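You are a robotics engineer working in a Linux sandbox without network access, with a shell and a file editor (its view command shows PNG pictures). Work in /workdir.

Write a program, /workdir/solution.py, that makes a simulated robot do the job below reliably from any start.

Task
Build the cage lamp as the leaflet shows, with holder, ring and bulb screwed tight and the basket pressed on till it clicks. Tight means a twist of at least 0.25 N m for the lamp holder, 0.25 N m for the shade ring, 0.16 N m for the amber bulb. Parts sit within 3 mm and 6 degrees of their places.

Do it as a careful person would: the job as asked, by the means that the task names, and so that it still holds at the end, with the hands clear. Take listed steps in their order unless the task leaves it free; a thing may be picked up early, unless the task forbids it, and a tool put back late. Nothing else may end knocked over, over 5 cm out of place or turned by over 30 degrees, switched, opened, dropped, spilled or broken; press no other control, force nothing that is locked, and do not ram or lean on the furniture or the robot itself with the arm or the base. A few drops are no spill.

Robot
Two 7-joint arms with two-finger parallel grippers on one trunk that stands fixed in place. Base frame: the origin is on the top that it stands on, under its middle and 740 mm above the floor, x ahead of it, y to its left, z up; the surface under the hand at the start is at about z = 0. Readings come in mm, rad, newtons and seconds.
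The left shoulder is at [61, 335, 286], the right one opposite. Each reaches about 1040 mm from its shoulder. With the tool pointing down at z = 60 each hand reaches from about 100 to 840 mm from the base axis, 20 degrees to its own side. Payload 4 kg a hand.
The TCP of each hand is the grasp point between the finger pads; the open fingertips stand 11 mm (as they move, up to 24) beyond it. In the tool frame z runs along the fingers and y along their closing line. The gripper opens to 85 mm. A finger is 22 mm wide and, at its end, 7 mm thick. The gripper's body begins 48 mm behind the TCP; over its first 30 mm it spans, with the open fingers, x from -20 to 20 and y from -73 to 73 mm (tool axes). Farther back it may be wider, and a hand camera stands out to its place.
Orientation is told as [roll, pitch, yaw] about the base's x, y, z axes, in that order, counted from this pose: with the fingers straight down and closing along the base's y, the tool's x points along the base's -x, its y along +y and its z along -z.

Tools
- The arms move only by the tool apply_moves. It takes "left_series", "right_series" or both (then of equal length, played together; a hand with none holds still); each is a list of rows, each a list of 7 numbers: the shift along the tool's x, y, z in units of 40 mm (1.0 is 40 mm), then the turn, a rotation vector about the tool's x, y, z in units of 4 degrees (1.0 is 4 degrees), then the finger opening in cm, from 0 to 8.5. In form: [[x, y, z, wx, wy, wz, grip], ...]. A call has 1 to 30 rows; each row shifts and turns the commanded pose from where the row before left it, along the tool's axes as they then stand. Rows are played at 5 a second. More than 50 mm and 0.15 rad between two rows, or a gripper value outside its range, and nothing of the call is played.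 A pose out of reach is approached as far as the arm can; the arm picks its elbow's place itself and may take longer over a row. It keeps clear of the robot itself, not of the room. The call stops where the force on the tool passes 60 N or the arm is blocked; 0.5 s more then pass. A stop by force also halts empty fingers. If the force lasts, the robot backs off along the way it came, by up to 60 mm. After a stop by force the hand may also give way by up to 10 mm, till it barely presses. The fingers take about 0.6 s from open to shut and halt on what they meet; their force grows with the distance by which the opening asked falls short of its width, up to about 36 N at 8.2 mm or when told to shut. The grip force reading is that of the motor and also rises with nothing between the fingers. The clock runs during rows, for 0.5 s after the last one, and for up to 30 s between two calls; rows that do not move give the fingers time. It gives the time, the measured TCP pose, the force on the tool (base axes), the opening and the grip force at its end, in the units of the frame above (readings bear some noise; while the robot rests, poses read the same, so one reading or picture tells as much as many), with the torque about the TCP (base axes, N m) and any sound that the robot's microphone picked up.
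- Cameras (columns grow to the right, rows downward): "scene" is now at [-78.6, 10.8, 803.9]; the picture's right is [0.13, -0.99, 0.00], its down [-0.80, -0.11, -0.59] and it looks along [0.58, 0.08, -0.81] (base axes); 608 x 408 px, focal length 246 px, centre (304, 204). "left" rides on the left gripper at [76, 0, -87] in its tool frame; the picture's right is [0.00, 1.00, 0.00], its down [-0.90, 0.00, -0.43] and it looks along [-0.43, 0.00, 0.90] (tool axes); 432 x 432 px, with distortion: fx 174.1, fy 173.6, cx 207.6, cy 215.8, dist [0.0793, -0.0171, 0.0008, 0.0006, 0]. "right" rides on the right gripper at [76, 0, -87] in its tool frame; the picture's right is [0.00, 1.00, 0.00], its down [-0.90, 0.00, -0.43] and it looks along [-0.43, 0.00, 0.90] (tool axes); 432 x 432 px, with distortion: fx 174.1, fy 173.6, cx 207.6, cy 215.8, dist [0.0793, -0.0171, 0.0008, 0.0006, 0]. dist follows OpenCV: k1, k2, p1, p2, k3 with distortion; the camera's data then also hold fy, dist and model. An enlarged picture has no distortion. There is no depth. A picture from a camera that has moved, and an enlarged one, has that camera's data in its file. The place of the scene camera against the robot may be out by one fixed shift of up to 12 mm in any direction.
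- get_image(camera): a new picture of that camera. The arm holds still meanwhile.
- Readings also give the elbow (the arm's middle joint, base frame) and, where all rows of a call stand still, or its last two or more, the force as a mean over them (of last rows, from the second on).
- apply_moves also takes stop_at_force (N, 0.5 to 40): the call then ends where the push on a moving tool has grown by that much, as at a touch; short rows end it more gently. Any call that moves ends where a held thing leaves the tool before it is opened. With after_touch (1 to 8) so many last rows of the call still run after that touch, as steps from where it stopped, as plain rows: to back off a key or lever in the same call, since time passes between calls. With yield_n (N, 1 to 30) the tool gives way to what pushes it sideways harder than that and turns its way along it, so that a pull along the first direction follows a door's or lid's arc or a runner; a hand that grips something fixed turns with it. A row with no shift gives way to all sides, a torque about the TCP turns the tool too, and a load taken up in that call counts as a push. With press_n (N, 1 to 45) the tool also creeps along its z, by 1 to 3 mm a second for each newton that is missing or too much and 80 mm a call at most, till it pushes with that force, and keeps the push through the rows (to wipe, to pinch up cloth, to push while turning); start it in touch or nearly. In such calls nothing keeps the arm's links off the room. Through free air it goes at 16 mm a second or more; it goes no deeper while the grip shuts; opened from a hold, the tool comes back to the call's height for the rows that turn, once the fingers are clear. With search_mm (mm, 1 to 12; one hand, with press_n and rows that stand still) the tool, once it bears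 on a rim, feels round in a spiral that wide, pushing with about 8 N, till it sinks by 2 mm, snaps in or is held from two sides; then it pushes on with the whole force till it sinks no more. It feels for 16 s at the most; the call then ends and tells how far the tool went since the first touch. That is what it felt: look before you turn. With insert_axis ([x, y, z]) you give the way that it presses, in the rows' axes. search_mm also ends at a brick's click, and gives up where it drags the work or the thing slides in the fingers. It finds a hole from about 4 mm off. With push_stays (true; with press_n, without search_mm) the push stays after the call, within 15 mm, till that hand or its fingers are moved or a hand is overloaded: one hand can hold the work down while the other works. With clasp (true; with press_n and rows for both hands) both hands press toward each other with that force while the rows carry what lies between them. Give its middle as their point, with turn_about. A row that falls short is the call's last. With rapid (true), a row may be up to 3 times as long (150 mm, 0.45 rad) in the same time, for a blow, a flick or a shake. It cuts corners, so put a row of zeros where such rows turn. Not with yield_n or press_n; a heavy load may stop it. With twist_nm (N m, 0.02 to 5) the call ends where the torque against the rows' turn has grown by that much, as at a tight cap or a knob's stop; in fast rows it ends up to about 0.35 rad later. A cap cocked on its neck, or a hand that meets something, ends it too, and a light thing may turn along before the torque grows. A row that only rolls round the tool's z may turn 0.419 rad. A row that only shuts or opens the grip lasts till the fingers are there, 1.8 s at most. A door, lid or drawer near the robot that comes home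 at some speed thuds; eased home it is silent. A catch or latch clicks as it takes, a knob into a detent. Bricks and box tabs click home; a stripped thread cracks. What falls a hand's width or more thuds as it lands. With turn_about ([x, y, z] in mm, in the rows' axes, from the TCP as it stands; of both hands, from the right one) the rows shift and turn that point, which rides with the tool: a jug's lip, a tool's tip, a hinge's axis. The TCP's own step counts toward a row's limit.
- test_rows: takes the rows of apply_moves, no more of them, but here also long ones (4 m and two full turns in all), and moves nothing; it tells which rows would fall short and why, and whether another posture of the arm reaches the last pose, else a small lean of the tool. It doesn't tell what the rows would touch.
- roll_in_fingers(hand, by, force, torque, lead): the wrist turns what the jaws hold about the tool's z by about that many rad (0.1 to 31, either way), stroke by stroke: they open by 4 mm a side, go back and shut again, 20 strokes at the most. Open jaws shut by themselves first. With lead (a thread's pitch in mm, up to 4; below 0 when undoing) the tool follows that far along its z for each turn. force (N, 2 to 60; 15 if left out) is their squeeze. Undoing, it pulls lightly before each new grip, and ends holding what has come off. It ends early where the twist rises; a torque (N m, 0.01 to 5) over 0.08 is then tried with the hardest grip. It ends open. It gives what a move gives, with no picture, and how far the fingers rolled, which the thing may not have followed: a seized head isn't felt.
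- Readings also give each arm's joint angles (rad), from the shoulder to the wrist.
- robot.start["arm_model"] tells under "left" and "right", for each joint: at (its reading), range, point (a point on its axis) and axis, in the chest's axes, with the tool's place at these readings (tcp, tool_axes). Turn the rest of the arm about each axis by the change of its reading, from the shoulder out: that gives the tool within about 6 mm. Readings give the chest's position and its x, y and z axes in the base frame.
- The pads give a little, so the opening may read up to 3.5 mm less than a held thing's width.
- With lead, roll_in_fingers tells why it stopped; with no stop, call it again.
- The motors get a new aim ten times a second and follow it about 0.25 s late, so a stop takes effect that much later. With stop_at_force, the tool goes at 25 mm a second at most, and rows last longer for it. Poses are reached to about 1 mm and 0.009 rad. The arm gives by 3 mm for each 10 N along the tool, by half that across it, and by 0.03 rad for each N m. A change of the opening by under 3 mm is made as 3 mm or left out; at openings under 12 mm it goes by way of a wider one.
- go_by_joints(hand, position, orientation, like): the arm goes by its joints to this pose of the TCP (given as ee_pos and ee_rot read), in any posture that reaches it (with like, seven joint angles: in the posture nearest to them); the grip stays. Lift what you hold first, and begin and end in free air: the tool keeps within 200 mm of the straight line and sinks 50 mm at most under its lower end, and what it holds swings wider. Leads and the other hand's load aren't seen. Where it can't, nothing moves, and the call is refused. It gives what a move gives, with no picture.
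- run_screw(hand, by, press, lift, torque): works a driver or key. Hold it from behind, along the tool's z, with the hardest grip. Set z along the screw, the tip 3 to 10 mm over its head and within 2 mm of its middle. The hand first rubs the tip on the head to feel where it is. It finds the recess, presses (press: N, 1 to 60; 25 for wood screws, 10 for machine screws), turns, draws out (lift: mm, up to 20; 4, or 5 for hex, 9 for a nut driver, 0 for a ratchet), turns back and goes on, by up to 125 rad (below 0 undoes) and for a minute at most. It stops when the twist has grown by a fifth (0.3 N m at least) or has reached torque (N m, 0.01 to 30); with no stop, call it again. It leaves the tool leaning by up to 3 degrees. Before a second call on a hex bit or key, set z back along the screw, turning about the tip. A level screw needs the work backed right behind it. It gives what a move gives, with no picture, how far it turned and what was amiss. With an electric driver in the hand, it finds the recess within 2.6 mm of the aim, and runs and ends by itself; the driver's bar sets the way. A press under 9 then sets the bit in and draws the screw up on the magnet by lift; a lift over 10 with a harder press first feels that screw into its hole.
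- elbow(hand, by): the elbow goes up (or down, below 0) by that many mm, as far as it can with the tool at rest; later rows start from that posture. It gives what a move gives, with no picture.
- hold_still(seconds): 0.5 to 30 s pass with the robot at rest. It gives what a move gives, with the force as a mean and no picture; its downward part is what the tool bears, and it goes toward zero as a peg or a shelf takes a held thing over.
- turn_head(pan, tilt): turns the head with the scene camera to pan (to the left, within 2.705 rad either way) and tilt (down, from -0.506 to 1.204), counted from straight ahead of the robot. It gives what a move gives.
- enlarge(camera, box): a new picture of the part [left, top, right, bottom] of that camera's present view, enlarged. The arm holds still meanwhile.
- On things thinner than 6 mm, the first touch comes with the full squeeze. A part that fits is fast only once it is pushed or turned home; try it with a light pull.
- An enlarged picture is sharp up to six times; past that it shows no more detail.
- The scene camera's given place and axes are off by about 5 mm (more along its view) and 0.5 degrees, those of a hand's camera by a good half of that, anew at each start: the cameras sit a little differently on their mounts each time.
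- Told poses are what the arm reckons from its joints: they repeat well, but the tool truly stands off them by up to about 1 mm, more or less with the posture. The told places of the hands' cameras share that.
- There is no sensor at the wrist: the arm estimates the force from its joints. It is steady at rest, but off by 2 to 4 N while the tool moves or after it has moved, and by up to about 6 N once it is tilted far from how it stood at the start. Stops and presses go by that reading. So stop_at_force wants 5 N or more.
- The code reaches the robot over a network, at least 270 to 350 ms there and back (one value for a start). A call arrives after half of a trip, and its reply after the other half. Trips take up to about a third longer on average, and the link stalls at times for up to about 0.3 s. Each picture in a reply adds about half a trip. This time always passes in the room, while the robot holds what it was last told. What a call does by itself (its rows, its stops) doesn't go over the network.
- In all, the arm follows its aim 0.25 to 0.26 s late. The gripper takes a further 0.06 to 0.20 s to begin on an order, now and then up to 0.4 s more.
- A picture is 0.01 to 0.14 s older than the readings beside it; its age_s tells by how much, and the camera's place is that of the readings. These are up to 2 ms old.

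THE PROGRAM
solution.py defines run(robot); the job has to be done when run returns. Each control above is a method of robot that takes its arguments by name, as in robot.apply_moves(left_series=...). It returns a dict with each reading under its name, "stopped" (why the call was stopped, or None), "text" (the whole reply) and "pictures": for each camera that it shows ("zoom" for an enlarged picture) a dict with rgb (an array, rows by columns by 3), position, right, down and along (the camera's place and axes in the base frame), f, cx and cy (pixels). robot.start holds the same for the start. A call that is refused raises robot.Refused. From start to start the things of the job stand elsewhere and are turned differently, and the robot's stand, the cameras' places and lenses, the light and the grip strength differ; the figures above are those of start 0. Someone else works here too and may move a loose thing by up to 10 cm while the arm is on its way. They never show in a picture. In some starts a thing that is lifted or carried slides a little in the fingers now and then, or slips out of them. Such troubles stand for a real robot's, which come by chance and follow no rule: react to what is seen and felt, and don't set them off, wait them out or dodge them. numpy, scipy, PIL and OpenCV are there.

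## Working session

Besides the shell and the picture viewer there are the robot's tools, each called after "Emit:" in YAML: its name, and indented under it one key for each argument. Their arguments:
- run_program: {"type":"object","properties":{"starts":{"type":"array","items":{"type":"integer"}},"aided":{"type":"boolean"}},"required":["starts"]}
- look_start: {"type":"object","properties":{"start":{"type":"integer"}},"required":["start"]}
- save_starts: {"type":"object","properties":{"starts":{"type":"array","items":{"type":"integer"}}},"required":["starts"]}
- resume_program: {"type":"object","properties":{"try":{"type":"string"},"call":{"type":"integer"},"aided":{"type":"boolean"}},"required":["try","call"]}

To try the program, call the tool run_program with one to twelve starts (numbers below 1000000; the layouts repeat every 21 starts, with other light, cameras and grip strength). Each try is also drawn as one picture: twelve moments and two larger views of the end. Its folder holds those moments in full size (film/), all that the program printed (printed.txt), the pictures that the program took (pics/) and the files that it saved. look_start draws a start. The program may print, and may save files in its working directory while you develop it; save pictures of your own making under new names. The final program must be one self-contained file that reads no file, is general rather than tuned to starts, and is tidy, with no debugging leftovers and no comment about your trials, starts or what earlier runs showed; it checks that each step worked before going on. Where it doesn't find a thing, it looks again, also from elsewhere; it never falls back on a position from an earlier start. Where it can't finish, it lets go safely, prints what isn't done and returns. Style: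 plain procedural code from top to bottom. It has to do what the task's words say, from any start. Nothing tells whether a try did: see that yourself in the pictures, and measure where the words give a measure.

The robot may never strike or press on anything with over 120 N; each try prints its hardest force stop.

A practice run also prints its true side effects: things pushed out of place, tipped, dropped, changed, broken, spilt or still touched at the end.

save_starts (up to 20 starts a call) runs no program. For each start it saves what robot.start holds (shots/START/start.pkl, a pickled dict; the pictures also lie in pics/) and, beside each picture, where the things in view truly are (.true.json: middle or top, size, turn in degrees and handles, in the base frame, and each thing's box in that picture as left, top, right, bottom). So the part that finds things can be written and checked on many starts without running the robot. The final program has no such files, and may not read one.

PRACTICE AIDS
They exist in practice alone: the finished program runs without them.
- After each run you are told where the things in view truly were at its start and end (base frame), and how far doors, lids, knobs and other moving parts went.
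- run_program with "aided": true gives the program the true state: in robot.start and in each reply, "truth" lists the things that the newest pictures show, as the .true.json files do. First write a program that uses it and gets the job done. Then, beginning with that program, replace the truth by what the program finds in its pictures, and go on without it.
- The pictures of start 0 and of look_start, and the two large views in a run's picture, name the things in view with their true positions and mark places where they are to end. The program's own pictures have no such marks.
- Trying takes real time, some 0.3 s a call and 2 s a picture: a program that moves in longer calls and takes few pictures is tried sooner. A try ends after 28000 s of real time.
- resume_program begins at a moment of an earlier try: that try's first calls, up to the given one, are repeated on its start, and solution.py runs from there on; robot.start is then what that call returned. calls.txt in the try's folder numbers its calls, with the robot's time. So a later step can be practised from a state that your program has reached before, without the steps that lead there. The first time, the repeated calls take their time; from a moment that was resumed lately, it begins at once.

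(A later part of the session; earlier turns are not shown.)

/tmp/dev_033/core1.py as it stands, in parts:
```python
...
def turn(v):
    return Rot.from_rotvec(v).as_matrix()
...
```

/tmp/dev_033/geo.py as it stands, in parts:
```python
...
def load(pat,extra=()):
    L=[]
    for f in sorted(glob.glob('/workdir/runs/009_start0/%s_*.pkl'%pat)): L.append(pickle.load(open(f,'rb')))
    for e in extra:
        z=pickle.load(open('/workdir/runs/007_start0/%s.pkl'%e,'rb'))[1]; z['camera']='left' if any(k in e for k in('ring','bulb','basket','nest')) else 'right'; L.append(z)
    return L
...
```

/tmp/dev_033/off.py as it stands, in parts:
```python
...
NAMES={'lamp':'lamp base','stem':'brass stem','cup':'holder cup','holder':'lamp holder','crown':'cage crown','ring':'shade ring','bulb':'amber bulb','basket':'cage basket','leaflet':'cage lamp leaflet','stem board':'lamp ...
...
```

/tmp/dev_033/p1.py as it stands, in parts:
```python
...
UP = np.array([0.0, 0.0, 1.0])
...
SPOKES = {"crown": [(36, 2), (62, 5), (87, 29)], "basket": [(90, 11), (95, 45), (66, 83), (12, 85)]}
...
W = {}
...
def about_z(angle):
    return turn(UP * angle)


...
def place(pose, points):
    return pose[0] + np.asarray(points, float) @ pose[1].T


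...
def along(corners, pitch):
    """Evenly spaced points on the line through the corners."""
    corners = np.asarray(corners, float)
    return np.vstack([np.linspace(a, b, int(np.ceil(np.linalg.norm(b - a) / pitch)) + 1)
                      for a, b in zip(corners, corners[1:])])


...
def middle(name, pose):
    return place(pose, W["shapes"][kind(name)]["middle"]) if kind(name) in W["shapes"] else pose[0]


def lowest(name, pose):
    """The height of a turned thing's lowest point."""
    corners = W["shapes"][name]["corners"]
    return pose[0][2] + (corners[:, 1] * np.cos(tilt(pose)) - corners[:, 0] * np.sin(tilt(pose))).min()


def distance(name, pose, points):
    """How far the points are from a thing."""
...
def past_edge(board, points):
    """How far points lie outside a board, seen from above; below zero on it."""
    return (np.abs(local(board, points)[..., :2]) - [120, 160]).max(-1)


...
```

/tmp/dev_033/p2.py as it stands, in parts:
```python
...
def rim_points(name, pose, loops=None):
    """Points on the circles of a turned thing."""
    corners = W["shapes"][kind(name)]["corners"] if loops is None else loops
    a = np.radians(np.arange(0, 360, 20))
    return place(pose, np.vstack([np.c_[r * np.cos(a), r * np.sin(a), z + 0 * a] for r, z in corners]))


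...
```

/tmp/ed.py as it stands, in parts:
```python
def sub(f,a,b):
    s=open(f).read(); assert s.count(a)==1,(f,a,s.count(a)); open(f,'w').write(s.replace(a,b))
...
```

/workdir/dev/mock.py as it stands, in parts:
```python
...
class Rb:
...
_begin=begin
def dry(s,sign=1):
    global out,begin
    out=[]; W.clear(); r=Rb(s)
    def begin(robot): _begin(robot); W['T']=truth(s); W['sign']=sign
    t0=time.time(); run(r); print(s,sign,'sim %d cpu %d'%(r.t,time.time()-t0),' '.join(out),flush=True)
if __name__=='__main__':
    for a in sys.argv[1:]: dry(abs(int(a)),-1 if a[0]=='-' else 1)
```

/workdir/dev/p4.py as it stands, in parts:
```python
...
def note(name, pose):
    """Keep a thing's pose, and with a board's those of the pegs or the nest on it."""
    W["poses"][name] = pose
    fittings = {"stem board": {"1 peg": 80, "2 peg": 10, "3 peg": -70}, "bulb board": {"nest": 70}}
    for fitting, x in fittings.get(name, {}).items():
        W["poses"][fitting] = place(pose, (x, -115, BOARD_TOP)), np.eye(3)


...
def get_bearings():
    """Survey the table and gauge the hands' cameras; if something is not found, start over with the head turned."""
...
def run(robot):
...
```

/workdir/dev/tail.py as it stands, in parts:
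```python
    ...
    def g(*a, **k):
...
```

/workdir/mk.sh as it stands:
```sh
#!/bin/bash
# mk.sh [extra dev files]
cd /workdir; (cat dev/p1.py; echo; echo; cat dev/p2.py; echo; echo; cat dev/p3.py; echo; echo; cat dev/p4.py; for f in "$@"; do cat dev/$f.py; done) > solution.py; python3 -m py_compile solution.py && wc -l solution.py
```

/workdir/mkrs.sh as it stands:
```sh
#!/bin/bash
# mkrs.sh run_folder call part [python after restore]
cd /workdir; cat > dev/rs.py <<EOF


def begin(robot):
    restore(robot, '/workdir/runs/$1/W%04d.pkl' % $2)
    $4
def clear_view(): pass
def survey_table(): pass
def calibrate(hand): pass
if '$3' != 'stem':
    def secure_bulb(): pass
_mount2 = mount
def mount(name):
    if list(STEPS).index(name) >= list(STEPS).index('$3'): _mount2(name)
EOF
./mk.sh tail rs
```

```bash
cd /workdir; cat > /tmp/lay.py <<'EOF'
import json,numpy as np
def truth(s):
    d={}
    for c in ['scene','left','right']:
        for t in json.load(open(f'/workdir/shots/{s}/pics/000_{c}.true.json'))['things']: d[t['name']]=t
    return d
def rz(a): c,s=np.cos(a),np.sin(a); return np.array([[c,-s],[s,c]])
for s in range(21):
    T=truth(s); f=lambda n:'%4d %4d y%4d'%(*T[n]['centre'][:2],T[n]['yaw']) if n in T else '-'
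    print(s,'base',f('lamp base'),'| leaf',f('cage lamp leaflet'),'| sb',f('lamp stem board'),'| bb',f('lamp bulb board'))
    o=[]
    for n,b in (('brass stem','lamp stem board'),('holder cup','lamp stem board'),('lamp holder','lamp stem board'),('cage crown','lamp stem board'),('shade ring','lamp bulb board'),('amber bulb','lamp bulb board'),('cage basket','lamp bulb board')):
        if n in T and b in T:
            v=rz(-np.radians(T[b]['yaw']%180))@(np.array(T[n]['centre'][:2])-T[b]['centre'][:2]); o.append('%s %d,%d t%d'%(n.split()[1],*v,T[n]['tilt']))
    print('     ',' | '.join(o))
print(set(T))
EOF
python3 /tmp/lay.py
```

```text
0 base  460   22 y -64 | leaf  188   27 y  93 | sb  498 -242 y  93 | bb  512  330 y  89
      stem 106,-154 t0 | cup 24,-133 t0 | holder -93,-141 t0 | crown -15,37 t0 | ring -76,-124 t0 | bulb -11,-110 t90 | basket -28,61 t0
1 base  538   14 y -20 | leaf  190    3 y  91 | sb  510 -230 y  90 | bb  486  318 y  89
      stem 107,-4 t0 | cup 15,-91 t0 | holder -161,-65 t71 | crown -35,70 t0 | ring -107,-84 t0 | bulb 27,-109 t79 | basket 0,55 t0
2 base  473    7 y  76 | leaf  197   16 y  88 | sb  510 -230 y  90 | bb  491  281 y  82
      stem 107,-87 t0 | cup 10,-115 t0 | holder -181,-142 t107 | crown -99,48 t0 | ring 118,-158 t13 | bulb 24,-114 t90 | basket 89,81 t5
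3 base  537   13 y-152 | leaf  191    0 y  94 | sb  497 -259 y  94 | bb  517  292 y  95
      stem 96,-117 t0 | cup 9,-105 t0 | holder -70,-115 t0 | crown 0,54 t0 | ring -25,-121 t0 | bulb -84,8 t90 | basket 88,60 t0
4 base  512   31 y -50 | leaf  194   36 y  90 | sb  505 -241 y  87 | bb  492  304 y  87
      stem 150,-44 t90 | cup 31,-120 t0 | holder -93,-152 t0 | crown -35,41 t0 | ring -54,-149 t0 | bulb 100,-146 t92 | basket 63,58 t0
5 base  491   42 y -38 | leaf  288  233 y  51 | sb  351 -171 y  39 | bb  714  191 y  56
      stem 49,30 t0 | cup 99,-57 t0 | holder 18,-142 t0 | crown -99,50 t0 | ring -127,-101 t16 | bulb 22,-70 t90 | basket 22,72 t0
6 base  492   22 y  93 | leaf  197  -47 y  93 | sb  511 -228 y  90 | bb  515  282 y  78
      stem 146,-64 t90 | cup -28,-149 t0 | holder -114,-106 t0 | crown -69,37 t0 | ring -81,-185 t10 | bulb 18,-138 t90 | basket 53,68 t0
7 base  472   48 y -57 | leaf  280  208 y  45 | sb  320 -181 y  42 | bb  718  214 y  37
      stem 84,-185 t90 | cup 10,-114 t0 | holder -76,-138 t0 | crown 36,40 t0 | ring -120,-144 t15 | bulb 104,-81 t90 | basket -49,22 t0
8 base  473   24 y  90 | leaf  190   -9 y  88 | sb  506 -273 y  81 | bb  500  303 y  95
      stem 113,-152 t0 | cup 40,-119 t0 | holder -36,-145 t0 | crown -16,36 t0 | ring -86,-152 t0 | bulb 12,-124 t90 | basket -40,57 t0
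9 base  490   -7 y  84 | leaf  203   -4 y  90 | sb  509 -275 y 100 | bb  532  337 y  96
      stem 96,-76 t0 | cup 124,-151 t18 | holder -102,-109 t0 | crown -33,70 t0 | ring -85,-105 t0 | bulb -154,92 t90 | basket 49,77 t0
10 base  439   36 y-120 | leaf  295  234 y  49 | sb  313 -177 y  46 | bb  711  209 y  50
      stem 79,-148 t0 | cup 72,-86 t0 | holder -99,-136 t0 | crown 0,55 t0 | ring -114,-90 t0 | bulb 109,-149 t90 | basket 0,54 t0
11 base  474   24 y-106 | leaf  186  -42 y  92 | sb  496 -245 y  98 | bb  504  293 y  93
      stem 103,-159 t0 | cup 9,-170 t15 | holder -97,-116 t0 | crown -24,57 t0 | ring -63,-78 t0 | bulb 33,-95 t90 | basket 0,55 t0
12 base  538    1 y  43 | leaf  259  204 y  52 | sb  339 -170 y  45 | bb  715  211 y  40
      stem 118,-93 t0 | cup 10,-115 t0 | holder -69,-87 t0 | crown 0,54 t0 | ring -102,-145 t0 | bulb 114,-179 t90 | basket 79,65 t0
13 base  506   15 y  84 | leaf  203   31 y  91 | sb  502 -230 y  85 | bb  508  285 y  97
      stem 143,85 t90 | cup 113,-158 t0 | holder -74,-143 t0 | crown 0,55 t0 | ring -105,-134 t0 | bulb 34,-145 t90 | basket -34,55 t0
14 base  529   29 y  85 | leaf  200   59 y  93 | sb  516 -245 y  97 | bb  527  308 y  85
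      stem 29,-121 t0 | cup 128,87 t17 | holder -69,-143 t0 | crown -59,50 t0 | ring -113,-102 t0 | bulb -17,-148 t90 | basket 68,42 t0
15 base  506  -57 y -10 | leaf  188  -21 y  88 | sb  510 -328 y  90 | bb  520  202 y  88
      stem 52,-119 t0 | cup 125,84 t19 | holder -117,-102 t0 | crown -79,69 t0 | ring -68,27 t0 | bulb 15,-157 t90 | basket 110,33 t0
16 base  491   -9 y  34 | leaf  279 -225 y 129 | sb  686 -194 y 141 | bb  325  185 y 131
      stem 93,-139 t0 | cup 10,-84 t0 | holder -158,-177 t71 | crown 0,55 t0 | ring -91,-107 t0 | bulb -10,-136 t90 | basket 115,13 t0
17 base  441  -34 y 147 | leaf  282 -210 y 133 | sb  690 -186 y 150 | bb  286  234 y 130
      stem 87,-187 t90 | cup 103,-78 t0 | holder -150,-82 t0 | crown 0,55 t0 | ring -10,-104 t0 | bulb -251,-145 t90 | basket -27,76 t0
18 base  508  -11 y   0 | leaf  201   38 y  84 | sb  500 -378 y  91 | bb  523  227 y  92
      stem 114,-155 t0 | cup 11,-114 t0 | holder -84,-138 t0 | crown -36,27 t0 | ring -106,-85 t0 | bulb -84,-2 t90 | basket 54,61 t0
19 base  529  -73 y  69 | leaf  189    1 y  89 | sb  498 -357 y  88 | bb  511  202 y  85
      stem 93,-152 t0 | cup 28,-150 t0 | holder 163,-135 t107 | crown -99,41 t0 | ring -47,-170 t15 | bulb 106,-94 t90 | basket 84,81 t5
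20 base  398   32 y 135 | leaf  292  283 y  50 | sb  269 -170 y  45 | bb  634  189 y  43
      stem 135,-18 t51 | cup 9,-114 t0 | holder -188,-108 t108 | crown -48,65 t0 | ring -110,73 t0 | bulb -138,-126 t91 | basket 88,59 t0
{'cage basket', 'lamp holder', 'cage crown', 'amber bulb', 'lamp bulb board', 'holder cup', 'lamp stem board', 'shade ring', 'cage lamp leaflet', 'brass stem', 'lamp base'}
```

```bash
cd /workdir; python3 - <<'EOF'
exec(open('/tmp/ed.py').read())
sub('/workdir/mkrs.sh','''def survey_table(): pass
def calibrate(hand): pass
''','''def get_bearings(): pass
''')
EOF
cat > dev/mock2.py <<'EOF'
# planner dry run on invented layouts
src=open('/workdir/dev/mock.py').read(); exec(src[:src.index("if __name__")])
NOM={'stem':('stem board',80,-115),'cup':('stem board',10,-115),'holder':('stem board',-70,-115),'crown':('stem board',0,55),'ring':('bulb board',-70,-115),'bulb':('bulb board',40,-115),'basket':('bulb board',0,55)}
def dense(name,pose):
    pts=[rim_points(name,pose,along(np.vstack([l,l[:1]]),6)) for l in W['shapes'][name]['loops']]
    return np.vstack(pts)
def survey_table():
    T=W['T']; g=np.random.default_rng(W['seed'])
    jit=lambda s:np.r_[g.normal(0,s,2),0]
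    common=jit(12)
    for tries in range(100):
        W['poses'].clear()
        for n in ('leaflet','stem board','bulb board'):
            t=T[NAMES[n]]; note(n,(np.array(t['centre'])*[1,1,0.]+common+jit(6),about_z(np.radians(t['yaw']%180+g.normal(0,3)))))
        pose=(np.array(T[NAMES['lamp']]['centre'])*[1,1,0.]+common+jit(20),about_z(g.uniform(0,6.28)))
        c=place(pose,along([(-80,-80,5),(80,-80,5),(80,80,5),(-80,80,5),(-80,-80,5)],10))
        if min(distance(n,p,c).min() for n,p in W['poses'].items())>2: break
    note('lamp',pose)
    for n in ('crown','basket','bulb','holder','cup','ring','stem'):
        b,x,y=NOM[n]
        for tries in range(300):
            spot=place(W['poses'][b],(x,y,0))+jit(40 if g.random()<.8 or n in SPOKES else 110)
            lean={'stem':90*(g.random()<.3),'holder':g.choice([0,71,107],p=[.7,.15,.15]),'bulb':90}.get(n,0)
            axes=about_z(g.uniform(0,6.28))@turn([0,np.radians(lean),0])
            origin=spot-axes@W['shapes'][n]['middle']*[1,1,0]-UP*lowest(n,(np.zeros(3),axes))
            if min(past_edge(W['poses'][k],spot) for k in ('stem board','bulb board'))<0: origin=origin+UP*9
            pose=origin,axes if lean or n in SPOKES else np.eye(3)
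            pts=dense(n,pose)+UP*.6
            if min(distance(o,p,pts).min() for o,p in W['poses'].items())>.3 and all(np.linalg.norm((spot-W['poses'][o][0])[:2])>88 for o in SPOKES if o in W['poses']) and all(distance(n,pose,middle(o,p)[None])[0]>0 for o,p in W['poses'].items()) and spot[0]>130: break
        note(n,pose)
    W['start poses']=dict(W['poses'])
def dry2(seed):
    global out,begin
    out=[]; W.clear(); s=seed%21; r=Rb(s)
    def begin(robot): _begin(robot); W['T']=truth(s); W['seed']=seed
    t0=time.time()
    try: run(r)
    except SystemExit as e: print('EXIT',e)
    print(seed,'sim %d cpu %d'%(r.t,time.time()-t0),' '.join(out),flush=True)
if __name__=='__main__':
    for a in sys.argv[1:]: dry2(int(a))
EOF
export OMP_NUM_THREADS=1 OPENBLAS_NUM_THREADS=1
(python3 dev/mock2.py $(seq 0 2 118) > /tmp/m2a.txt 2>&1 &) ; (python3 dev/mock2.py $(seq 1 2 119) > /tmp/m2b.txt 2>&1 &) ; sleep 500; cat /tmp/m2a.txt /tmp/m2b.txt | grep -v "is built" | cut -c1-330
```

```text
0 sim 579 cpu 29 stem:r0(w20,6s) cup:r0(w20,4s) holder:r0(w20,6s) crown:r0(w20,1s) ring:l0(w10,2s) bulb:l60(w20,7s) basket:l0(w20,1s)
2 sim 604 cpu 30 bulb:l90(w20,4s) -> [604, 280, 32] t90 stem:r0(w20,7s) cup:r0(w20,2s) holder:r0(w20,7s) crown:r0(w20,1s) ring:l0(w20,3s) bulb:l75(w20,3s) basket:l0(w20,1s)
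4 sim 569 cpu 32 stem:r0(w20,7s) cup:r0(w20,5s) holder:r0(w20,6s) crown:r0(w20,1s) ring:l0(w20,3s) bulb:l45(w20,7s) basket:l0(w20,1s)
6 sim 582 cpu 24 stem:r0(w20,4s) cup:r0(w20,4s) holder:r0(w20,6s) crown:r0(w20,1s) ring:l0(w20,3s) bulb:l90(w20,3s) basket:l0(w20,1s)
8 sim 559 cpu 32 stem:r0(w20,7s) cup:r0(w20,5s) holder:r0(w20,6s) crown:r0(w20,1s) ring:l0(w20,2s) bulb:l45(w20,7s) basket:l0(w20,1s)
10 sim 665 cpu 44 bulb:l90(w20,6s) -> [601, 69, 23] t90 stem:l0(w20,7s) cup:l0(w20,4s) holder:l15(w20,5s) -> [490, -140, 0] t0 holder:l0(w20,6s) crown:l0(w20,1s) ring:l15(w20,3s) -> [170, -140, 9] t0 ring:l0(w20,3s) bulb:r45(w20,7s) basket:l0(w20,1s)
12 sim 622 cpu 29 stem:r0(w20,6s) cup:r0(w20,4s) holder:l0(w20,6s) crown:l0(w20,1s) ring:l15(w20,2s) -> [350, -80, 9] t0 ring:l0(w20,3s) bulb:r45(w7,3s) basket:l0(w20,1s)
14 sim 595 cpu 33 stem:r0(w20,7s) cup:r0(w20,5s) holder:r15(w20,6s) -> [370, 20, 0] t0 holder:r0(w20,5s) crown:r0(w20,1s) ring:l0(w20,2s) bulb:l75(w20,4s) basket:l0(w20,1s)
16 sim 650 cpu 40 stem:r15(w20,6s) -> [490, -160, 0] t0 stem:r0(w20,6s) cup:r15(w20,2s) -> [490, -160, 0] t0 cup:r0(w20,4s) holder:r30(w20,8s) -> [470, -160, 0] t0 holder:r0(w20,4s) crown:r0(w20,1s) ring:r0(w20,2s) bulb:r75(w20,3s) basket:r0(w20,1s)
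18 sim 607 cpu 25 stem:r15(w20,2s) -> [610, -200, 0] t0 stem:r0(w20,6s) cup:r0(w20,4s) holder:r0(w20,5s) crown:r0(w20,1s) ring:l0(w20,2s) bulb:l90(w10,4s) basket:l0(w20,1s)
20 sim 577 cpu 26 stem:r0(w20,6s) cup:r0(w20,4s) holder:l0(w20,5s) crown:l0(w20,1s) ring:l0(w20,2s) bulb:l60(w20,6s) basket:l0(w20,1s)
22 sim 600 cpu 23 stem:r0(w20,4s) cup:r0(w20,3s) holder:r0(w20,5s) crown:r0(w20,1s) ring:l0(w20,2s) bulb:l45(w20,6s) basket:l0(w20,1s)
24 sim 575 cpu 21 stem:r0(w20,3s) cup:r0(w20,4s) holder:r0(w20,6s) crown:r0(w20,1s) ring:l0(w20,2s) bulb:l90(w20,2s) basket:l0(w20,1s)
26 sim 647 cpu 31 stem:r0(w20,6s) cup:r0(w20,2s) holder:r0(w20,5s) crown:r0(w20,0s) ring:r30(w20,3s) -> [370, -160, 9] t0 ring:r0(w20,3s) bulb:r105(w20,1s) -> [325, -117, 32] t90 bulb:r60(w20,7s) basket:l0(w20,1s)
28 sim 579 cpu 25 stem:r0(w20,6s) cup:r0(w20,4s) holder:r0(w20,5s) crown:r0(w20,1s) ring:l0(w20,3s) bulb:l60(w20,5s) basket:l0(w20,1s)
30 sim 587 cpu 23 stem:r0(w20,6s) cup:r0(w20,3s) holder:r0(w20,5s) crown:r0(w20,1s) ring:l0(w20,2s) bulb:l75(w20,4s) basket:l0(w20,1s)
32 sim 652 cpu 26 stem:r0(w20,6s) cup:r0(w20,3s) holder:r105(w20,1s) -> [376, -84, 35] t106 holder:r75(w10,2s) -> [370, 120, 0] t0 holder:r0(w20,5s) crown:r0(w20,1s) ring:l0(w20,3s) bulb:l90(w20,2s) basket:l0(w20,1s)
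1 sim 574 cpu 20 stem:l0(w20,3s) cup:r0(w20,2s) holder:r0(w20,6s) crown:r0(w20,1s) ring:l0(w20,3s) bulb:l75(w7,3s) basket:l0(w20,1s)
3 sim 594 cpu 29 stem:r0(w20,6s) cup:r0(w20,4s) holder:r60(w20,2s) -> [430, -120, 0] t0 holder:r0(w20,5s) crown:r0(w20,1s) ring:l0(w20,2s) bulb:l60(w20,5s) basket:l0(w20,1s)
5 sim 738 cpu 49 stem:r45(w20,4s) -> [550, -140, 0] t0 stem:r0(w20,7s) cup:r15(w20,4s) -> [550, -140, 0] t0 cup:r0(w20,6s) holder:r30(w20,4s) -> [530, -140, 0] t0 holder:r0(w20,7s) crown:r0(w20,1s) ring:r15(w20,2s) -> [550, -140, 0] t0 ring:r0(w20,3s) bulb:l75(w10,3s) -> [283, -157, 32] t89 bulb:l75(w20,4s) basket:l0(w20,1s)
7 sim 649 cpu 32 stem:r0(w20,7s) cup:r0(w20,4s) holder:r0(w20,5s) crown:r0(w20,1s) ring:r15(w20,1s) -> [350, -120, 9] t0 ring:r0(w20,3s) bulb:l90(w10,4s) -> [285, -163, 32] t90 bulb:l75(w20,3s) basket:l0(w20,1s)
9 sim 576 cpu 25 stem:r0(w20,7s) cup:r0(w20,4s) holder:r0(w20,6s) crown:r0(w20,1s) ring:l0(w20,3s) bulb:l75(w20,3s) basket:l0(w20,1s)
11 sim 628 cpu 36 stem:r105(w20,2s) -> [567, -298, 19] t90 stem:r45(w20,3s) -> [570, -280, 9] t0 stem:r0(w20,6s) cup:r0(w20,5s) holder:r0(w20,6s) crown:r0(w20,1s) ring:l0(w20,3s) bulb:l45(w20,7s) basket:l0(w20,1s)
13 sim 672 cpu 38 stem:r45(w20,4s) -> [590, -220, 9] t0 stem:r0(w20,7s) cup:r0(w20,5s) holder:r105(w20,1s) -> [569, -238, 44] t107 holder:l75(w20,2s) -> [630, 80, 0] t0 holder:l0(w20,6s) crown:l0(w20,1s) ring:l0(w20,3s) bulb:l75(w20,4s) basket:l0(w20,1s)
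15 sim 609 cpu 37 stem:l30(w20,10s) -> [610, 40, 0] t0 stem:l0(w20,6s) cup:r0(w20,4s) holder:r0(w20,6s) crown:r0(w20,1s) ring:l0(w20,3s) bulb:l75(w20,3s) basket:l0(w20,1s)
17 sim 754 cpu 43 stem:l30(w20,8s) -> [570, 140, 0] t0 stem:l0(w20,7s) cup:r15(w20,2s) -> [630, 40, 0] t0 cup:r0(w20,5s) holder:r135(w20,3s) -> [602, 40, 35] t107 holder:r105(w20,1s) -> [625, 67, 35] t106 holder:r60(w20,2s) -> [630, 40, 0] t0 holder:r0(w20,6s) crown:r0(w20,1s) ring:l0(w20,2s) bulb:l75(w20,3s) basket:l0(w20,1s)
19 sim 646 cpu 34 stem:r45(w10,3s) -> [410, -180, 0] t0 stem:r0(w20,6s) cup:r0(w20,4s) holder:r30(w20,5s) -> [390, 40, 0] t0 holder:r0(w20,5s) crown:r0(w20,1s) ring:r0(w20,2s) bulb:r60(w20,6s) basket:l0(w20,1s)
21 sim 656 cpu 29 stem:l90(w20,2s) -> [564, 172, 10] t89 stem:l45(w20,4s) -> [550, 160, 0] t0 stem:l0(w20,6s) cup:r0(w20,2s) holder:r0(w20,6s) crown:r0(w20,1s) ring:l0(w20,3s) bulb:l75(w20,3s) basket:l0(w20,1s)
23 sim 605 cpu 29 stem:r0(w20,6s) cup:r0(w20,4s) holder:l45(w20,4s) -> [610, -40, 0] t0 holder:l0(w20,5s) crown:l0(w20,1s) ring:l0(w20,3s) bulb:l75(w20,4s) basket:l0(w20,1s)
25 sim 620 cpu 29 stem:r0(w20,6s) cup:r45(w20,6s) -> [370, 20, 0] t0 cup:r0(w20,4s) holder:r0(w20,4s) crown:r0(w20,1s) ring:l0(w20,2s) bulb:l75(w10,3s) basket:l0(w20,1s)
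27 sim 656 cpu 33 stem:l30(w20,4s) -> [650, 100, 0] t0 stem:l0(w20,6s) cup:r0(w20,4s) holder:r0(w20,6s) crown:r0(w20,1s) ring:l15(w20,2s) -> [330, 360, 0] t0 ring:l0(w20,3s) bulb:l75(w20,4s) basket:l0(w20,1s)
29 sim 574 cpu 26 stem:r0(w20,6s) cup:r0(w20,5s) holder:r0(w20,6s) crown:r0(w20,1s) ring:l0(w20,3s) bulb:l75(w20,3s) basket:l0(w20,1s)
```

```bash
cd /workdir; ./mk.sh; awk 'length>120' solution.py; python3 -m pyflakes solution.py 2>&1 | head; grep -n "open(\|pickle\|truth" solution.py; sleep 480; grep -c "is built" /tmp/m2a.txt /tmp/m2b.txt; grep -h -A1 "Stopped\|EXIT\|SHORT\|Trying\|Error" /tmp/m2a.txt /tmp/m2b.txt | cut -c1-250 | uniq -c
```

```text
1742 solution.py
python3.13: No module named pyflakes
/tmp/m2a.txt:33
/tmp/m2b.txt:31
```

Emit:
run_program:
  starts: [231,232,233,234,235,236,237,238,239,240,241,242]
  aided: false

```text
start 231: the program ran to its end; ended at 891 s after 484 calls; force stops 0; side effects: none; picture: runs/034_start231/film.png
truly, at the start (base frame, mm): lamp base middle [460.0, 22.0, 45.0], turned -64.0 degrees; brass stem middle [647.0, -128.0, 27.0], turned 69.0 degrees; holder cup middle [630.0, -211.0, 21.0], turned 99.0 degrees; cage crown middle [461.0, -259.0, 30.0], turned 84.0 degrees; lamp holder middle [644.0, -328.0, 38.0], turned 93.0 degrees; shade ring middle [635.0, 251.0, 16.0], turned 116.0 degrees; amber bulb middle [622.0, 317.0, 32.0], turned -95.0 degrees; cage basket middle [450.0, 303.0, 61.0], turned -32.0 degrees; lamp stem board middle [498.0, -242.0, 11.0], turned 93.0 degrees; cage lamp leaflet middle [188.0, 27.0, 133.0], turned 93.0 degrees; lamp bulb board middle [512.0, 330.0, 14.0], turned 89.0 degrees
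truly, at the end (base frame, mm): lamp base middle [458.0, 21.0, 45.0], turned -64.0 degrees; brass stem middle [458.0, 21.0, 60.0], turned 110.0 degrees; holder cup middle [458.0, 21.0, 89.0], turned 108.0 degrees; cage crown middle [457.0, 22.0, 133.0], turned 115.0 degrees; lamp holder middle [458.0, 21.0, 111.0], turned 85.0 degrees; shade ring middle [458.0, 21.0, 121.0], turned 87.0 degrees; amber bulb middle [458.0, 21.0, 168.0], turned -50.0 degrees; cage basket middle [457.0, 22.0, 200.0], turned -66.0 degrees
The lamp is built.

start 232: the program ran to its end; ended at 877 s after 477 calls; force stops 0; side effects: none; picture: runs/034_start232/film.png
truly, at the start (base frame, mm): lamp base middle [538.0, 14.0, 45.0], turned -20.0 degrees; brass stem middle [515.0, -123.0, 27.0], turned -49.0 degrees; holder cup middle [601.0, -215.0, 21.0], turned 105.0 degrees; cage crown middle [440.0, -265.0, 30.0], turned -163.0 degrees; lamp holder middle [575.0, -391.0, 27.0], turned 159.0 degrees; shade ring middle [569.0, 209.0, 16.0], turned -103.0 degrees; amber bulb middle [596.0, 344.0, 29.0], turned -165.0 degrees; cage basket middle [431.0, 319.0, 61.0], turned 89.0 degrees; lamp stem board middle [510.0, -230.0, 11.0], turned 90.0 degrees; lamp bulb board middle [486.0, 318.0, 14.0], turned 89.0 degrees; cage lamp leaflet middle [190.0, 3.0, 133.0], turned 91.0 degrees
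truly, at the end (base frame, mm): lamp base middle [539.0, 14.0, 45.0], turned -20.0 degrees; brass stem middle [539.0, 15.0, 60.0], turned -51.0 degrees; holder cup middle [540.0, 15.0, 89.0], turned 143.0 degrees; cage crown middle [539.0, 15.0, 133.0], turned -136.0 degrees; lamp holder middle [539.0, 14.0, 111.0], turned 133.0 degrees; shade ring middle [539.0, 14.0, 121.0], turned -123.0 degrees; amber bulb middle [539.0, 14.0, 168.0], turned 62.0 degrees; cage basket middle [539.0, 15.0, 200.0], turned 104.0 degrees
The lamp is built.

start 233: the program ran to its end; ended at 1008 s after 546 calls; force stops 0; side effects: none; picture: runs/034_start233/film.png
truly, at the start (base frame, mm): lamp base middle [473.0, 7.0, 45.0], turned 76.0 degrees; brass stem middle [597.0, -123.0, 27.0], turned 58.0 degrees; holder cup middle [625.0, -220.0, 21.0], turned 90.0 degrees; cage crown middle [461.0, -329.0, 30.0], turned -1.0 degrees; lamp holder middle [652.0, -411.0, 27.0], turned 158.0 degrees; shade ring middle [664.0, 376.0, 12.0], turned 171.0 degrees; amber bulb middle [608.0, 289.0, 32.0], turned -6.0 degrees; cage basket middle [423.0, 381.0, 60.0], turned 167.0 degrees; lamp stem board middle [510.0, -230.0, 11.0], turned 90.0 degrees; cage lamp leaflet middle [197.0, 16.0, 133.0], turned 88.0 degrees; lamp bulb board middle [491.0, 281.0, 14.0], turned 82.0 degrees
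truly, at the end (base frame, mm): lamp base middle [473.0, 7.0, 45.0], turned 76.0 degrees; holder cup middle [473.0, 7.0, 89.0], turned 135.0 degrees; cage crown middle [473.0, 7.0, 133.0], turned 76.0 degrees; lamp holder middle [473.0, 7.0, 111.0], turned -105.0 degrees; shade ring middle [473.0, 7.0, 121.0], turned 74.0 degrees; amber bulb middle [473.0, 7.0, 168.0], turned 79.0 degrees; cage basket middle [473.0, 7.0, 200.0], turned 136.0 degrees
The lamp is built.

start 234: the program ran to its end; ended at 991 s after 531 calls; force stops 0; side effects: none; picture: runs/034_start234/film.png
truly, at the start (base frame, mm): lamp base middle [537.0, 13.0, 45.0], turned -152.0 degrees; brass stem middle [608.0, -155.0, 27.0], turned -150.0 degrees; holder cup middle [602.0, -242.0, 21.0], turned 45.0 degrees; cage crown middle [443.0, -263.0, 30.0], turned 94.0 degrees; lamp holder middle [617.0, -321.0, 38.0], turned 94.0 degrees; shade ring middle [640.0, 277.0, 16.0], turned 5.0 degrees; amber bulb middle [516.0, 207.0, 32.0], turned 138.0 degrees; cage basket middle [449.0, 375.0, 61.0], turned 69.0 degrees; lamp stem board middle [497.0, -259.0, 11.0], turned 94.0 degrees; cage lamp leaflet middle [191.0, 0.0, 133.0], turned 94.0 degrees; lamp bulb board middle [517.0, 292.0, 14.0], turned 95.0 degrees
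truly, at the end (base frame, mm): lamp base middle [537.0, 12.0, 45.0], turned -153.0 degrees; brass stem middle [538.0, 12.0, 60.0], turned -138.0 degrees; holder cup middle [537.0, 13.0, 89.0], turned 53.0 degrees; cage crown middle [538.0, 13.0, 133.0], turned 148.0 degrees; lamp holder middle [537.0, 12.0, 111.0], turned 80.0 degrees; shade ring middle [537.0, 12.0, 121.0], turned -60.0 degrees; amber bulb middle [537.0, 12.0, 168.0], turned 144.0 degrees; cage basket middle [538.0, 13.0, 200.0], turned -32.0 degrees
The lamp is built.

start 235: the program ran to its end; ended at 1041 s after 526 calls; force stops 0; side effects: none; picture: runs/034_start235/film.png
truly, at the start (base frame, mm): lamp base middle [512.0, 31.0, 45.0], turned -50.0 degrees; brass stem middle [557.0, -93.0, 10.0], turned -2.0 degrees; holder cup middle [627.0, -216.0, 21.0], turned 166.0 degrees; cage crown middle [462.0, -274.0, 30.0], turned 71.0 degrees; lamp holder middle [652.0, -342.0, 38.0], turned 127.0 degrees; shade ring middle [638.0, 242.0, 16.0], turned -82.0 degrees; amber bulb middle [644.0, 397.0, 32.0], turned 32.0 degrees; cage basket middle [437.0, 370.0, 61.0], turned -20.0 degrees; lamp stem board middle [505.0, -241.0, 11.0], turned 87.0 degrees; lamp bulb board middle [492.0, 304.0, 14.0], turned 87.0 degrees; cage lamp leaflet middle [194.0, 36.0, 133.0], turned 90.0 degrees
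truly, at the end (base frame, mm): lamp base middle [513.0, 32.0, 45.0], turned -51.0 degrees; brass stem middle [513.0, 31.0, 60.0], turned -40.0 degrees; holder cup middle [513.0, 31.0, 89.0], turned -143.0 degrees; cage crown middle [513.0, 33.0, 133.0], turned 128.0 degrees; lamp holder middle [513.0, 32.0, 111.0], turned 168.0 degrees; shade ring middle [513.0, 32.0, 121.0], turned -141.0 degrees; amber bulb middle [513.0, 32.0, 168.0], turned -150.0 degrees; cage basket middle [513.0, 33.0, 200.0], turned -51.0 degrees
Trying again, as the fingers did not get around the cup.
The lamp is built.

start 236: the program ran to its end; ended at 918 s after 491 calls; force stops 0; side effects: none; picture: runs/034_start236/film.png
truly, at the start (base frame, mm): lamp base middle [491.0, 42.0, 45.0], turned -38.0 degrees; brass stem middle [370.0, -116.0, 27.0], turned -124.0 degrees; holder cup middle [465.0, -153.0, 21.0], turned 116.0 degrees; cage crown middle [242.0, -194.0, 30.0], turned -69.0 degrees; lamp holder middle [455.0, -270.0, 38.0], turned -70.0 degrees; shade ring middle [727.0, 28.0, 14.0], turned -113.0 degrees; amber bulb middle [785.0, 170.0, 32.0], turned -159.0 degrees; cage basket middle [666.0, 250.0, 61.0], turned 135.0 degrees; cage lamp leaflet middle [288.0, 233.0, 133.0], turned 51.0 degrees; lamp stem board middle [351.0, -171.0, 11.0], turned 39.0 degrees; lamp bulb board middle [714.0, 191.0, 14.0], turned 56.0 degrees
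truly, at the end (base frame, mm): lamp base middle [493.0, 43.0, 45.0], turned -39.0 degrees; brass stem middle [493.0, 43.0, 60.0], turned -101.0 degrees; holder cup middle [493.0, 43.0, 89.0], turned 104.0 degrees; cage crown middle [493.0, 44.0, 133.0], turned -100.0 degrees; lamp holder middle [493.0, 43.0, 111.0], turned -18.0 degrees; shade ring middle [493.0, 43.0, 121.0], turned -82.0 degrees; amber bulb middle [493.0, 43.0, 168.0], turned 29.0 degrees; cage basket middle [493.0, 44.0, 200.0], turned 82.0 degrees; cage lamp leaflet middle [288.0, 233.0, 133.0], turned 51.0 degrees
Trying again, as the crown slipped out of the fingers.
The lamp is built.

start 237: the program ran to its end; ended at 1014 s after 524 calls; force stops 0; side effects: none; picture: runs/034_start237/film.png
truly, at the start (base frame, mm): lamp base middle [492.0, 22.0, 45.0], turned 93.0 degrees; brass stem middle [576.0, -82.0, 10.0], turned -1.0 degrees; holder cup middle [660.0, -257.0, 21.0], turned 30.0 degrees; cage crown middle [473.0, -297.0, 30.0], turned 95.0 degrees; lamp holder middle [617.0, -342.0, 38.0], turned -11.0 degrees; shade ring middle [680.0, 164.0, 11.0], turned -41.0 degrees; amber bulb middle [654.0, 271.0, 32.0], turned 160.0 degrees; cage basket middle [459.0, 349.0, 61.0], turned -31.0 degrees; lamp stem board middle [511.0, -228.0, 11.0], turned 90.0 degrees; lamp bulb board middle [515.0, 282.0, 14.0], turned 78.0 degrees; cage lamp leaflet middle [197.0, -47.0, 133.0], turned 93.0 degrees
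truly, at the end (base frame, mm): lamp base middle [404.0, 62.0, 45.0], turned 86.0 degrees; brass stem middle [404.0, 63.0, 60.0], turned -34.0 degrees; holder cup middle [404.0, 63.0, 89.0], turned 98.0 degrees; cage crown middle [405.0, 62.0, 133.0], turned 143.0 degrees; lamp holder middle [404.0, 62.0, 111.0], turned -13.0 degrees; shade ring middle [404.0, 62.0, 121.0], turned -138.0 degrees; amber bulb middle [404.0, 62.0, 168.0], turned 35.0 degrees; cage basket middle [459.0, 349.0, 61.0], turned -31.0 degrees; cage lamp leaflet middle [197.0, -47.0, 133.0], turned 93.0 degrees; lamp bulb board middle [515.0, 282.0, 14.0], turned 78.0 degrees; lamp stem board middle [511.0, -228.0, 11.0], turned 90.0 degrees
Trying again, as the stem slipped out of the fingers.
Trying again, as the fingers did not get around the stem.
Trying again, as the left hand has no free way.
Trying again, as the left hand has no free way.
Trying again, as the left hand has no free way.
Trying again, as the left hand has no free way.
Trying again, as the left hand has no free way.
Trying again, as the left hand has no free way.
Trying again, as the left hand has no free way.
Trying again, as the left hand has no free way.
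Trying again, as the left hand has no free way.
Trying again, as the left hand has no free way.
Stopped, as the basket could not be mounted. Not mounted: basket.
The hand is not clear yet, as the left hand has no free way.
The hand is not clear yet, as the left hand has no free way.
The hand is not clear yet, as the left hand has no free way.

start 238: the program ran to its end; ended at 6225 s after 2733 calls; force stops 0; side effects: cl bulb on the floor; picture: runs/034_start238/film.png
truly, at the start (base frame, mm): lamp base middle [472.0, 48.0, 45.0], turned -57.0 degrees; brass stem middle [507.0, -262.0, 10.0], turned 44.0 degrees; holder cup middle [405.0, -259.0, 21.0], turned 42.0 degrees; cage crown middle [320.0, -127.0, 30.0], turned 36.0 degrees; lamp holder middle [356.0, -335.0, 38.0], turned 155.0 degrees; shade ring middle [709.0, 26.0, 13.0], turned -76.0 degrees; amber bulb middle [850.0, 212.0, 32.0], turned 155.0 degrees; cage basket middle [665.0, 202.0, 61.0], turned 127.0 degrees; cage lamp leaflet middle [280.0, 208.0, 133.0], turned 45.0 degrees; lamp stem board middle [320.0, -181.0, 11.0], turned 42.0 degrees; lamp bulb board middle [718.0, 214.0, 14.0], turned 37.0 degrees
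truly, at the end (base frame, mm): lamp base middle [473.0, 51.0, 45.0], turned -58.0 degrees; brass stem middle [473.0, 52.0, 60.0], turned -138.0 degrees; holder cup middle [473.0, 52.0, 89.0], turned 35.0 degrees; cage crown middle [473.0, 52.0, 133.0], turned 64.0 degrees; lamp holder middle [473.0, 51.0, 111.0], turned 156.0 degrees; shade ring middle [473.0, 51.0, 121.0], turned -57.0 degrees; amber bulb middle [1270.0, 637.0, -719.0], turned -81.0 degrees; cage basket middle [665.0, 202.0, 61.0], turned 127.0 degrees; cage lamp leaflet middle [280.0, 208.0, 133.0], turned 45.0 degrees
Trying again, as the bulb is nowhere to be seen.
Trying again, as the bulb is nowhere to be seen.
Trying again, as the bulb is nowhere to be seen.
Trying again, as the bulb is nowhere to be seen.
Trying again, as the bulb is nowhere to be seen.
Trying again, as the bulb is nowhere to be seen.
Trying again, as the bulb is nowhere to be seen.
Trying again, as the bulb is nowhere to be seen.
Trying again, as the bulb is nowhere to be seen.
Trying again, as the bulb is nowhere to be seen.
Stopped, as the bulb could not be mounted. Not mounted: bulb, basket.

start 239: the program ran to its end; ended at 904 s after 482 calls; force stops 0; side effects: none; picture: runs/034_start239/film.png
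truly, at the start (base frame, mm): lamp base middle [473.0, 24.0, 45.0], turned 90.0 degrees; brass stem middle [674.0, -185.0, 27.0], turned -41.0 degrees; holder cup middle [630.0, -252.0, 21.0], turned -78.0 degrees; cage crown middle [467.0, -284.0, 30.0], turned -8.0 degrees; lamp holder middle [644.0, -332.0, 38.0], turned -95.0 degrees; shade ring middle [659.0, 230.0, 16.0], turned 46.0 degrees; amber bulb middle [623.0, 326.0, 32.0], turned 145.0 degrees; cage basket middle [446.0, 258.0, 61.0], turned 85.0 degrees; lamp bulb board middle [500.0, 303.0, 14.0], turned 95.0 degrees; lamp stem board middle [506.0, -273.0, 11.0], turned 81.0 degrees; cage lamp leaflet middle [190.0, -9.0, 133.0], turned 88.0 degrees
truly, at the end (base frame, mm): lamp base middle [478.0, 23.0, 45.0], turned 87.0 degrees; brass stem middle [478.0, 23.0, 60.0], turned -1.0 degrees; holder cup middle [478.0, 23.0, 89.0], turned -22.0 degrees; cage crown middle [479.0, 22.0, 133.0], turned 32.0 degrees; lamp holder middle [478.0, 23.0, 111.0], turned -93.0 degrees; shade ring middle [478.0, 23.0, 121.0], turned -8.0 degrees; amber bulb middle [478.0, 23.0, 168.0], turned 116.0 degrees; cage basket middle [479.0, 22.0, 200.0], turned 94.0 degrees
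The lamp is built.

start 240: the program ran to its end; ended at 1010 s after 541 calls; force stops 0; side effects: none; picture: runs/034_start240/film.png
truly, at the start (base frame, mm): lamp base middle [490.0, -7.0, 45.0], turned 84.0 degrees; brass stem middle [568.0, -167.0, 27.0], turned -139.0 degrees; holder cup middle [637.0, -126.0, 19.0], turned -106.0 degrees; cage crown middle [445.0, -320.0, 30.0], turned -158.0 degrees; lamp holder middle [635.0, -357.0, 38.0], turned -167.0 degrees; shade ring middle [646.0, 263.0, 16.0], turned -27.0 degrees; amber bulb middle [456.0, 174.0, 22.0], turned -47.0 degrees; cage basket middle [450.0, 378.0, 61.0], turned 95.0 degrees; lamp stem board middle [509.0, -275.0, 11.0], turned 100.0 degrees; cage lamp leaflet middle [203.0, -4.0, 133.0], turned 90.0 degrees; lamp bulb board middle [532.0, 337.0, 14.0], turned 96.0 degrees
truly, at the end (base frame, mm): lamp base middle [489.0, -6.0, 45.0], turned 84.0 degrees; brass stem middle [490.0, -7.0, 60.0], turned -130.0 degrees; holder cup middle [489.0, -7.0, 89.0], turned -107.0 degrees; cage crown middle [490.0, -5.0, 133.0], turned -157.0 degrees; lamp holder middle [489.0, -6.0, 111.0], turned -172.0 degrees; shade ring middle [489.0, -6.0, 121.0], turned -80.0 degrees; amber bulb middle [489.0, -6.0, 168.0], turned -133.0 degrees; cage basket middle [490.0, -5.0, 200.0], turned 83.0 degrees
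Trying again, as the bulb would not go on.
The lamp is built.

start 241: the program ran to its end; ended at 976 s after 500 calls; force stops 0; side effects: none; picture: runs/034_start241/film.png
truly, at the start (base frame, mm): lamp base middle [439.0, 36.0, 45.0], turned -120.0 degrees; brass stem middle [475.0, -223.0, 27.0], turned -48.0 degrees; holder cup middle [425.0, -185.0, 21.0], turned 101.0 degrees; cage crown middle [273.0, -139.0, 30.0], turned 46.0 degrees; lamp holder middle [342.0, -343.0, 38.0], turned -168.0 degrees; shade ring middle [707.0, 63.0, 16.0], turned -99.0 degrees; amber bulb middle [896.0, 197.0, 32.0], turned 94.0 degrees; cage basket middle [669.0, 244.0, 61.0], turned 50.0 degrees; cage lamp leaflet middle [295.0, 234.0, 133.0], turned 49.0 degrees; lamp stem board middle [313.0, -177.0, 11.0], turned 46.0 degrees; lamp bulb board middle [711.0, 209.0, 14.0], turned 50.0 degrees
truly, at the end (base frame, mm): lamp base middle [441.0, 40.0, 45.0], turned -122.0 degrees; brass stem middle [442.0, 39.0, 60.0], turned -7.0 degrees; holder cup middle [441.0, 39.0, 89.0], turned 126.0 degrees; cage crown middle [442.0, 39.0, 133.0], turned 58.0 degrees; lamp holder middle [441.0, 40.0, 111.0], turned -93.0 degrees; shade ring middle [441.0, 40.0, 121.0], turned -176.0 degrees; amber bulb middle [441.0, 40.0, 168.0], turned 92.0 degrees; cage basket middle [442.0, 39.0, 200.0], turned -1.0 degrees; cage lamp leaflet middle [295.0, 234.0, 133.0], turned 49.0 degrees
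The lamp is built.

start 242: the program ran to its end; ended at 960 s after 510 calls; force stops 0; side effects: none; picture: runs/034_start242/film.png
truly, at the start (base frame, mm): lamp base middle [474.0, 24.0, 45.0], turned -106.0 degrees; brass stem middle [639.0, -120.0, 27.0], turned 34.0 degrees; holder cup middle [664.0, -212.0, 18.0], turned -50.0 degrees; cage crown middle [442.0, -277.0, 30.0], turned -95.0 degrees; lamp holder middle [625.0, -325.0, 38.0], turned 119.0 degrees; shade ring middle [586.0, 234.0, 16.0], turned 95.0 degrees; amber bulb middle [598.0, 331.0, 32.0], turned 127.0 degrees; cage basket middle [449.0, 291.0, 61.0], turned 93.0 degrees; lamp bulb board middle [504.0, 293.0, 14.0], turned 93.0 degrees; lamp stem board middle [496.0, -245.0, 11.0], turned 98.0 degrees; cage lamp leaflet middle [186.0, -42.0, 133.0], turned 92.0 degrees
truly, at the end (base frame, mm): lamp base middle [532.0, 47.0, 45.0], turned -107.0 degrees; brass stem middle [532.0, 46.0, 60.0], turned 45.0 degrees; holder cup middle [531.0, 47.0, 89.0], turned -16.0 degrees; cage crown middle [532.0, 47.0, 133.0], turned -107.0 degrees; lamp holder middle [532.0, 47.0, 111.0], turned 104.0 degrees; shade ring middle [532.0, 47.0, 121.0], turned 81.0 degrees; amber bulb middle [532.0, 47.0, 168.0], turned 122.0 degrees; cage basket middle [532.0, 47.0, 200.0], turned 13.0 degrees
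Trying again, as the ring slipped out of the fingers.
The lamp is built.
```

```bash
cd /workdir; grep -c "is built" /tmp/m2a.txt /tmp/m2b.txt; grep -h -A1 "Stopped\|EXIT\|SHORT\|Trying\|Error" /tmp/m2a.txt /tmp/m2b.txt | cut -c1-250 | uniq -c; ls runs/034_start237 runs/034_start237/pics | head -20; tail -22 runs/034_start237/calls.txt | cut -c1-330
```

```text
/tmp/m2a.txt:57
/tmp/m2b.txt:58
     10 Trying again, as no way was found to take the stem.
      1 Stopped, as the stem could not be mounted. Not mounted: stem, cup, holder, crown, ring, bulb, basket.
      1 66 sim 33 cpu 18 
      1 --
     10 Trying again, as the holder could not be turned the right way up.
      1 Stopped, as the holder could not be mounted. Not mounted: holder, crown, ring, bulb, basket.
      1 76 sim 1482 cpu 697 stem:l15(w20,6s) -> [390, -40, 0] t0 stem:l0(w20,6s) cup:r0(w20,4s) holder:l30(w20,5s) -> [661, -269, 27] t70 holder:l30(w20,5s) -> [661, -269, 27] t70 holder:l30(w20,5s) -> [661, -269, 27] t70 holder:l30(w20,5s) -> [661, -269, 27
      1 --
     10 Trying again, as the basket could not be turned the right way up.
      1 Stopped, as the basket could not be mounted. Not mounted: basket.
      1 108 sim 1545 cpu 89 stem:r60(w7,4s) -> [570, -340, 9] t0 stem:r0(w20,7s) cup:r0(w20,5s) holder:r0(w20,5s) crown:r0(w20,1s) ring:l0(w20,3s) bulb:l75(w20,3s) basket:l0(w20,1s) -> [445, 391, 9] t0 basket:l0(w20,0s) -> [445, 391, 9] t0 basket:l0(w20,0s) 
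      1 --
     10 Trying again, as no way was found to take the ring.
      1 Stopped, as the ring could not be mounted. Not mounted: ring, bulb, basket.
      1 73 sim 317 cpu 216 bulb:l75(w20,6s) -> [501, 189, 23] t89 stem:l0(w20,6s) cup:r0(w20,4s) holder:l0(w20,5s) crown:l0(w20,0s)
      1 --
     10 Trying again, as no way was found to take the ring.
      1 Stopped, as the ring could not be mounted. Not mounted: ring, bulb, basket.
      1 115 sim 276 cpu 61 stem:r0(w20,6s) cup:r0(w20,4s) holder:r0(w20,6s) crown:r0(w20,1s)
runs/034_start237:
calls.txt
film
film.png
pics
printed.txt
solution.py

runs/034_start237/pics:
000_left.json
000_left.png
000_right.json
000_right.png
000_scene.json
000_scene.png
008_scene.json
008_scene.png
009_zoom.json
009_zoom.png
010_zoom.json
503 983.4 s apply_moves
504 984.9 s apply_moves
505 986.4 s apply_moves
506 987.8 s apply_moves
507 989.3 s apply_moves
508 990.8 s apply_moves
509 992.3 s apply_moves
510 993.8 s apply_moves
511 995.2 s apply_moves
512 996.7 s apply_moves
513 998.2 s apply_moves
514 999.7 s apply_moves
515 1001.1 s apply_moves
516 1002.7 s apply_moves
517 1004.2 s apply_moves
518 1005.7 s apply_moves
519 1007.4 s apply_moves
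520 1008.5 s apply_moves
521 1010.7 s apply_moves
522 1011.1 s enlarge
523 1011.9 s enlarge
524 1013.6 s apply_moves
```

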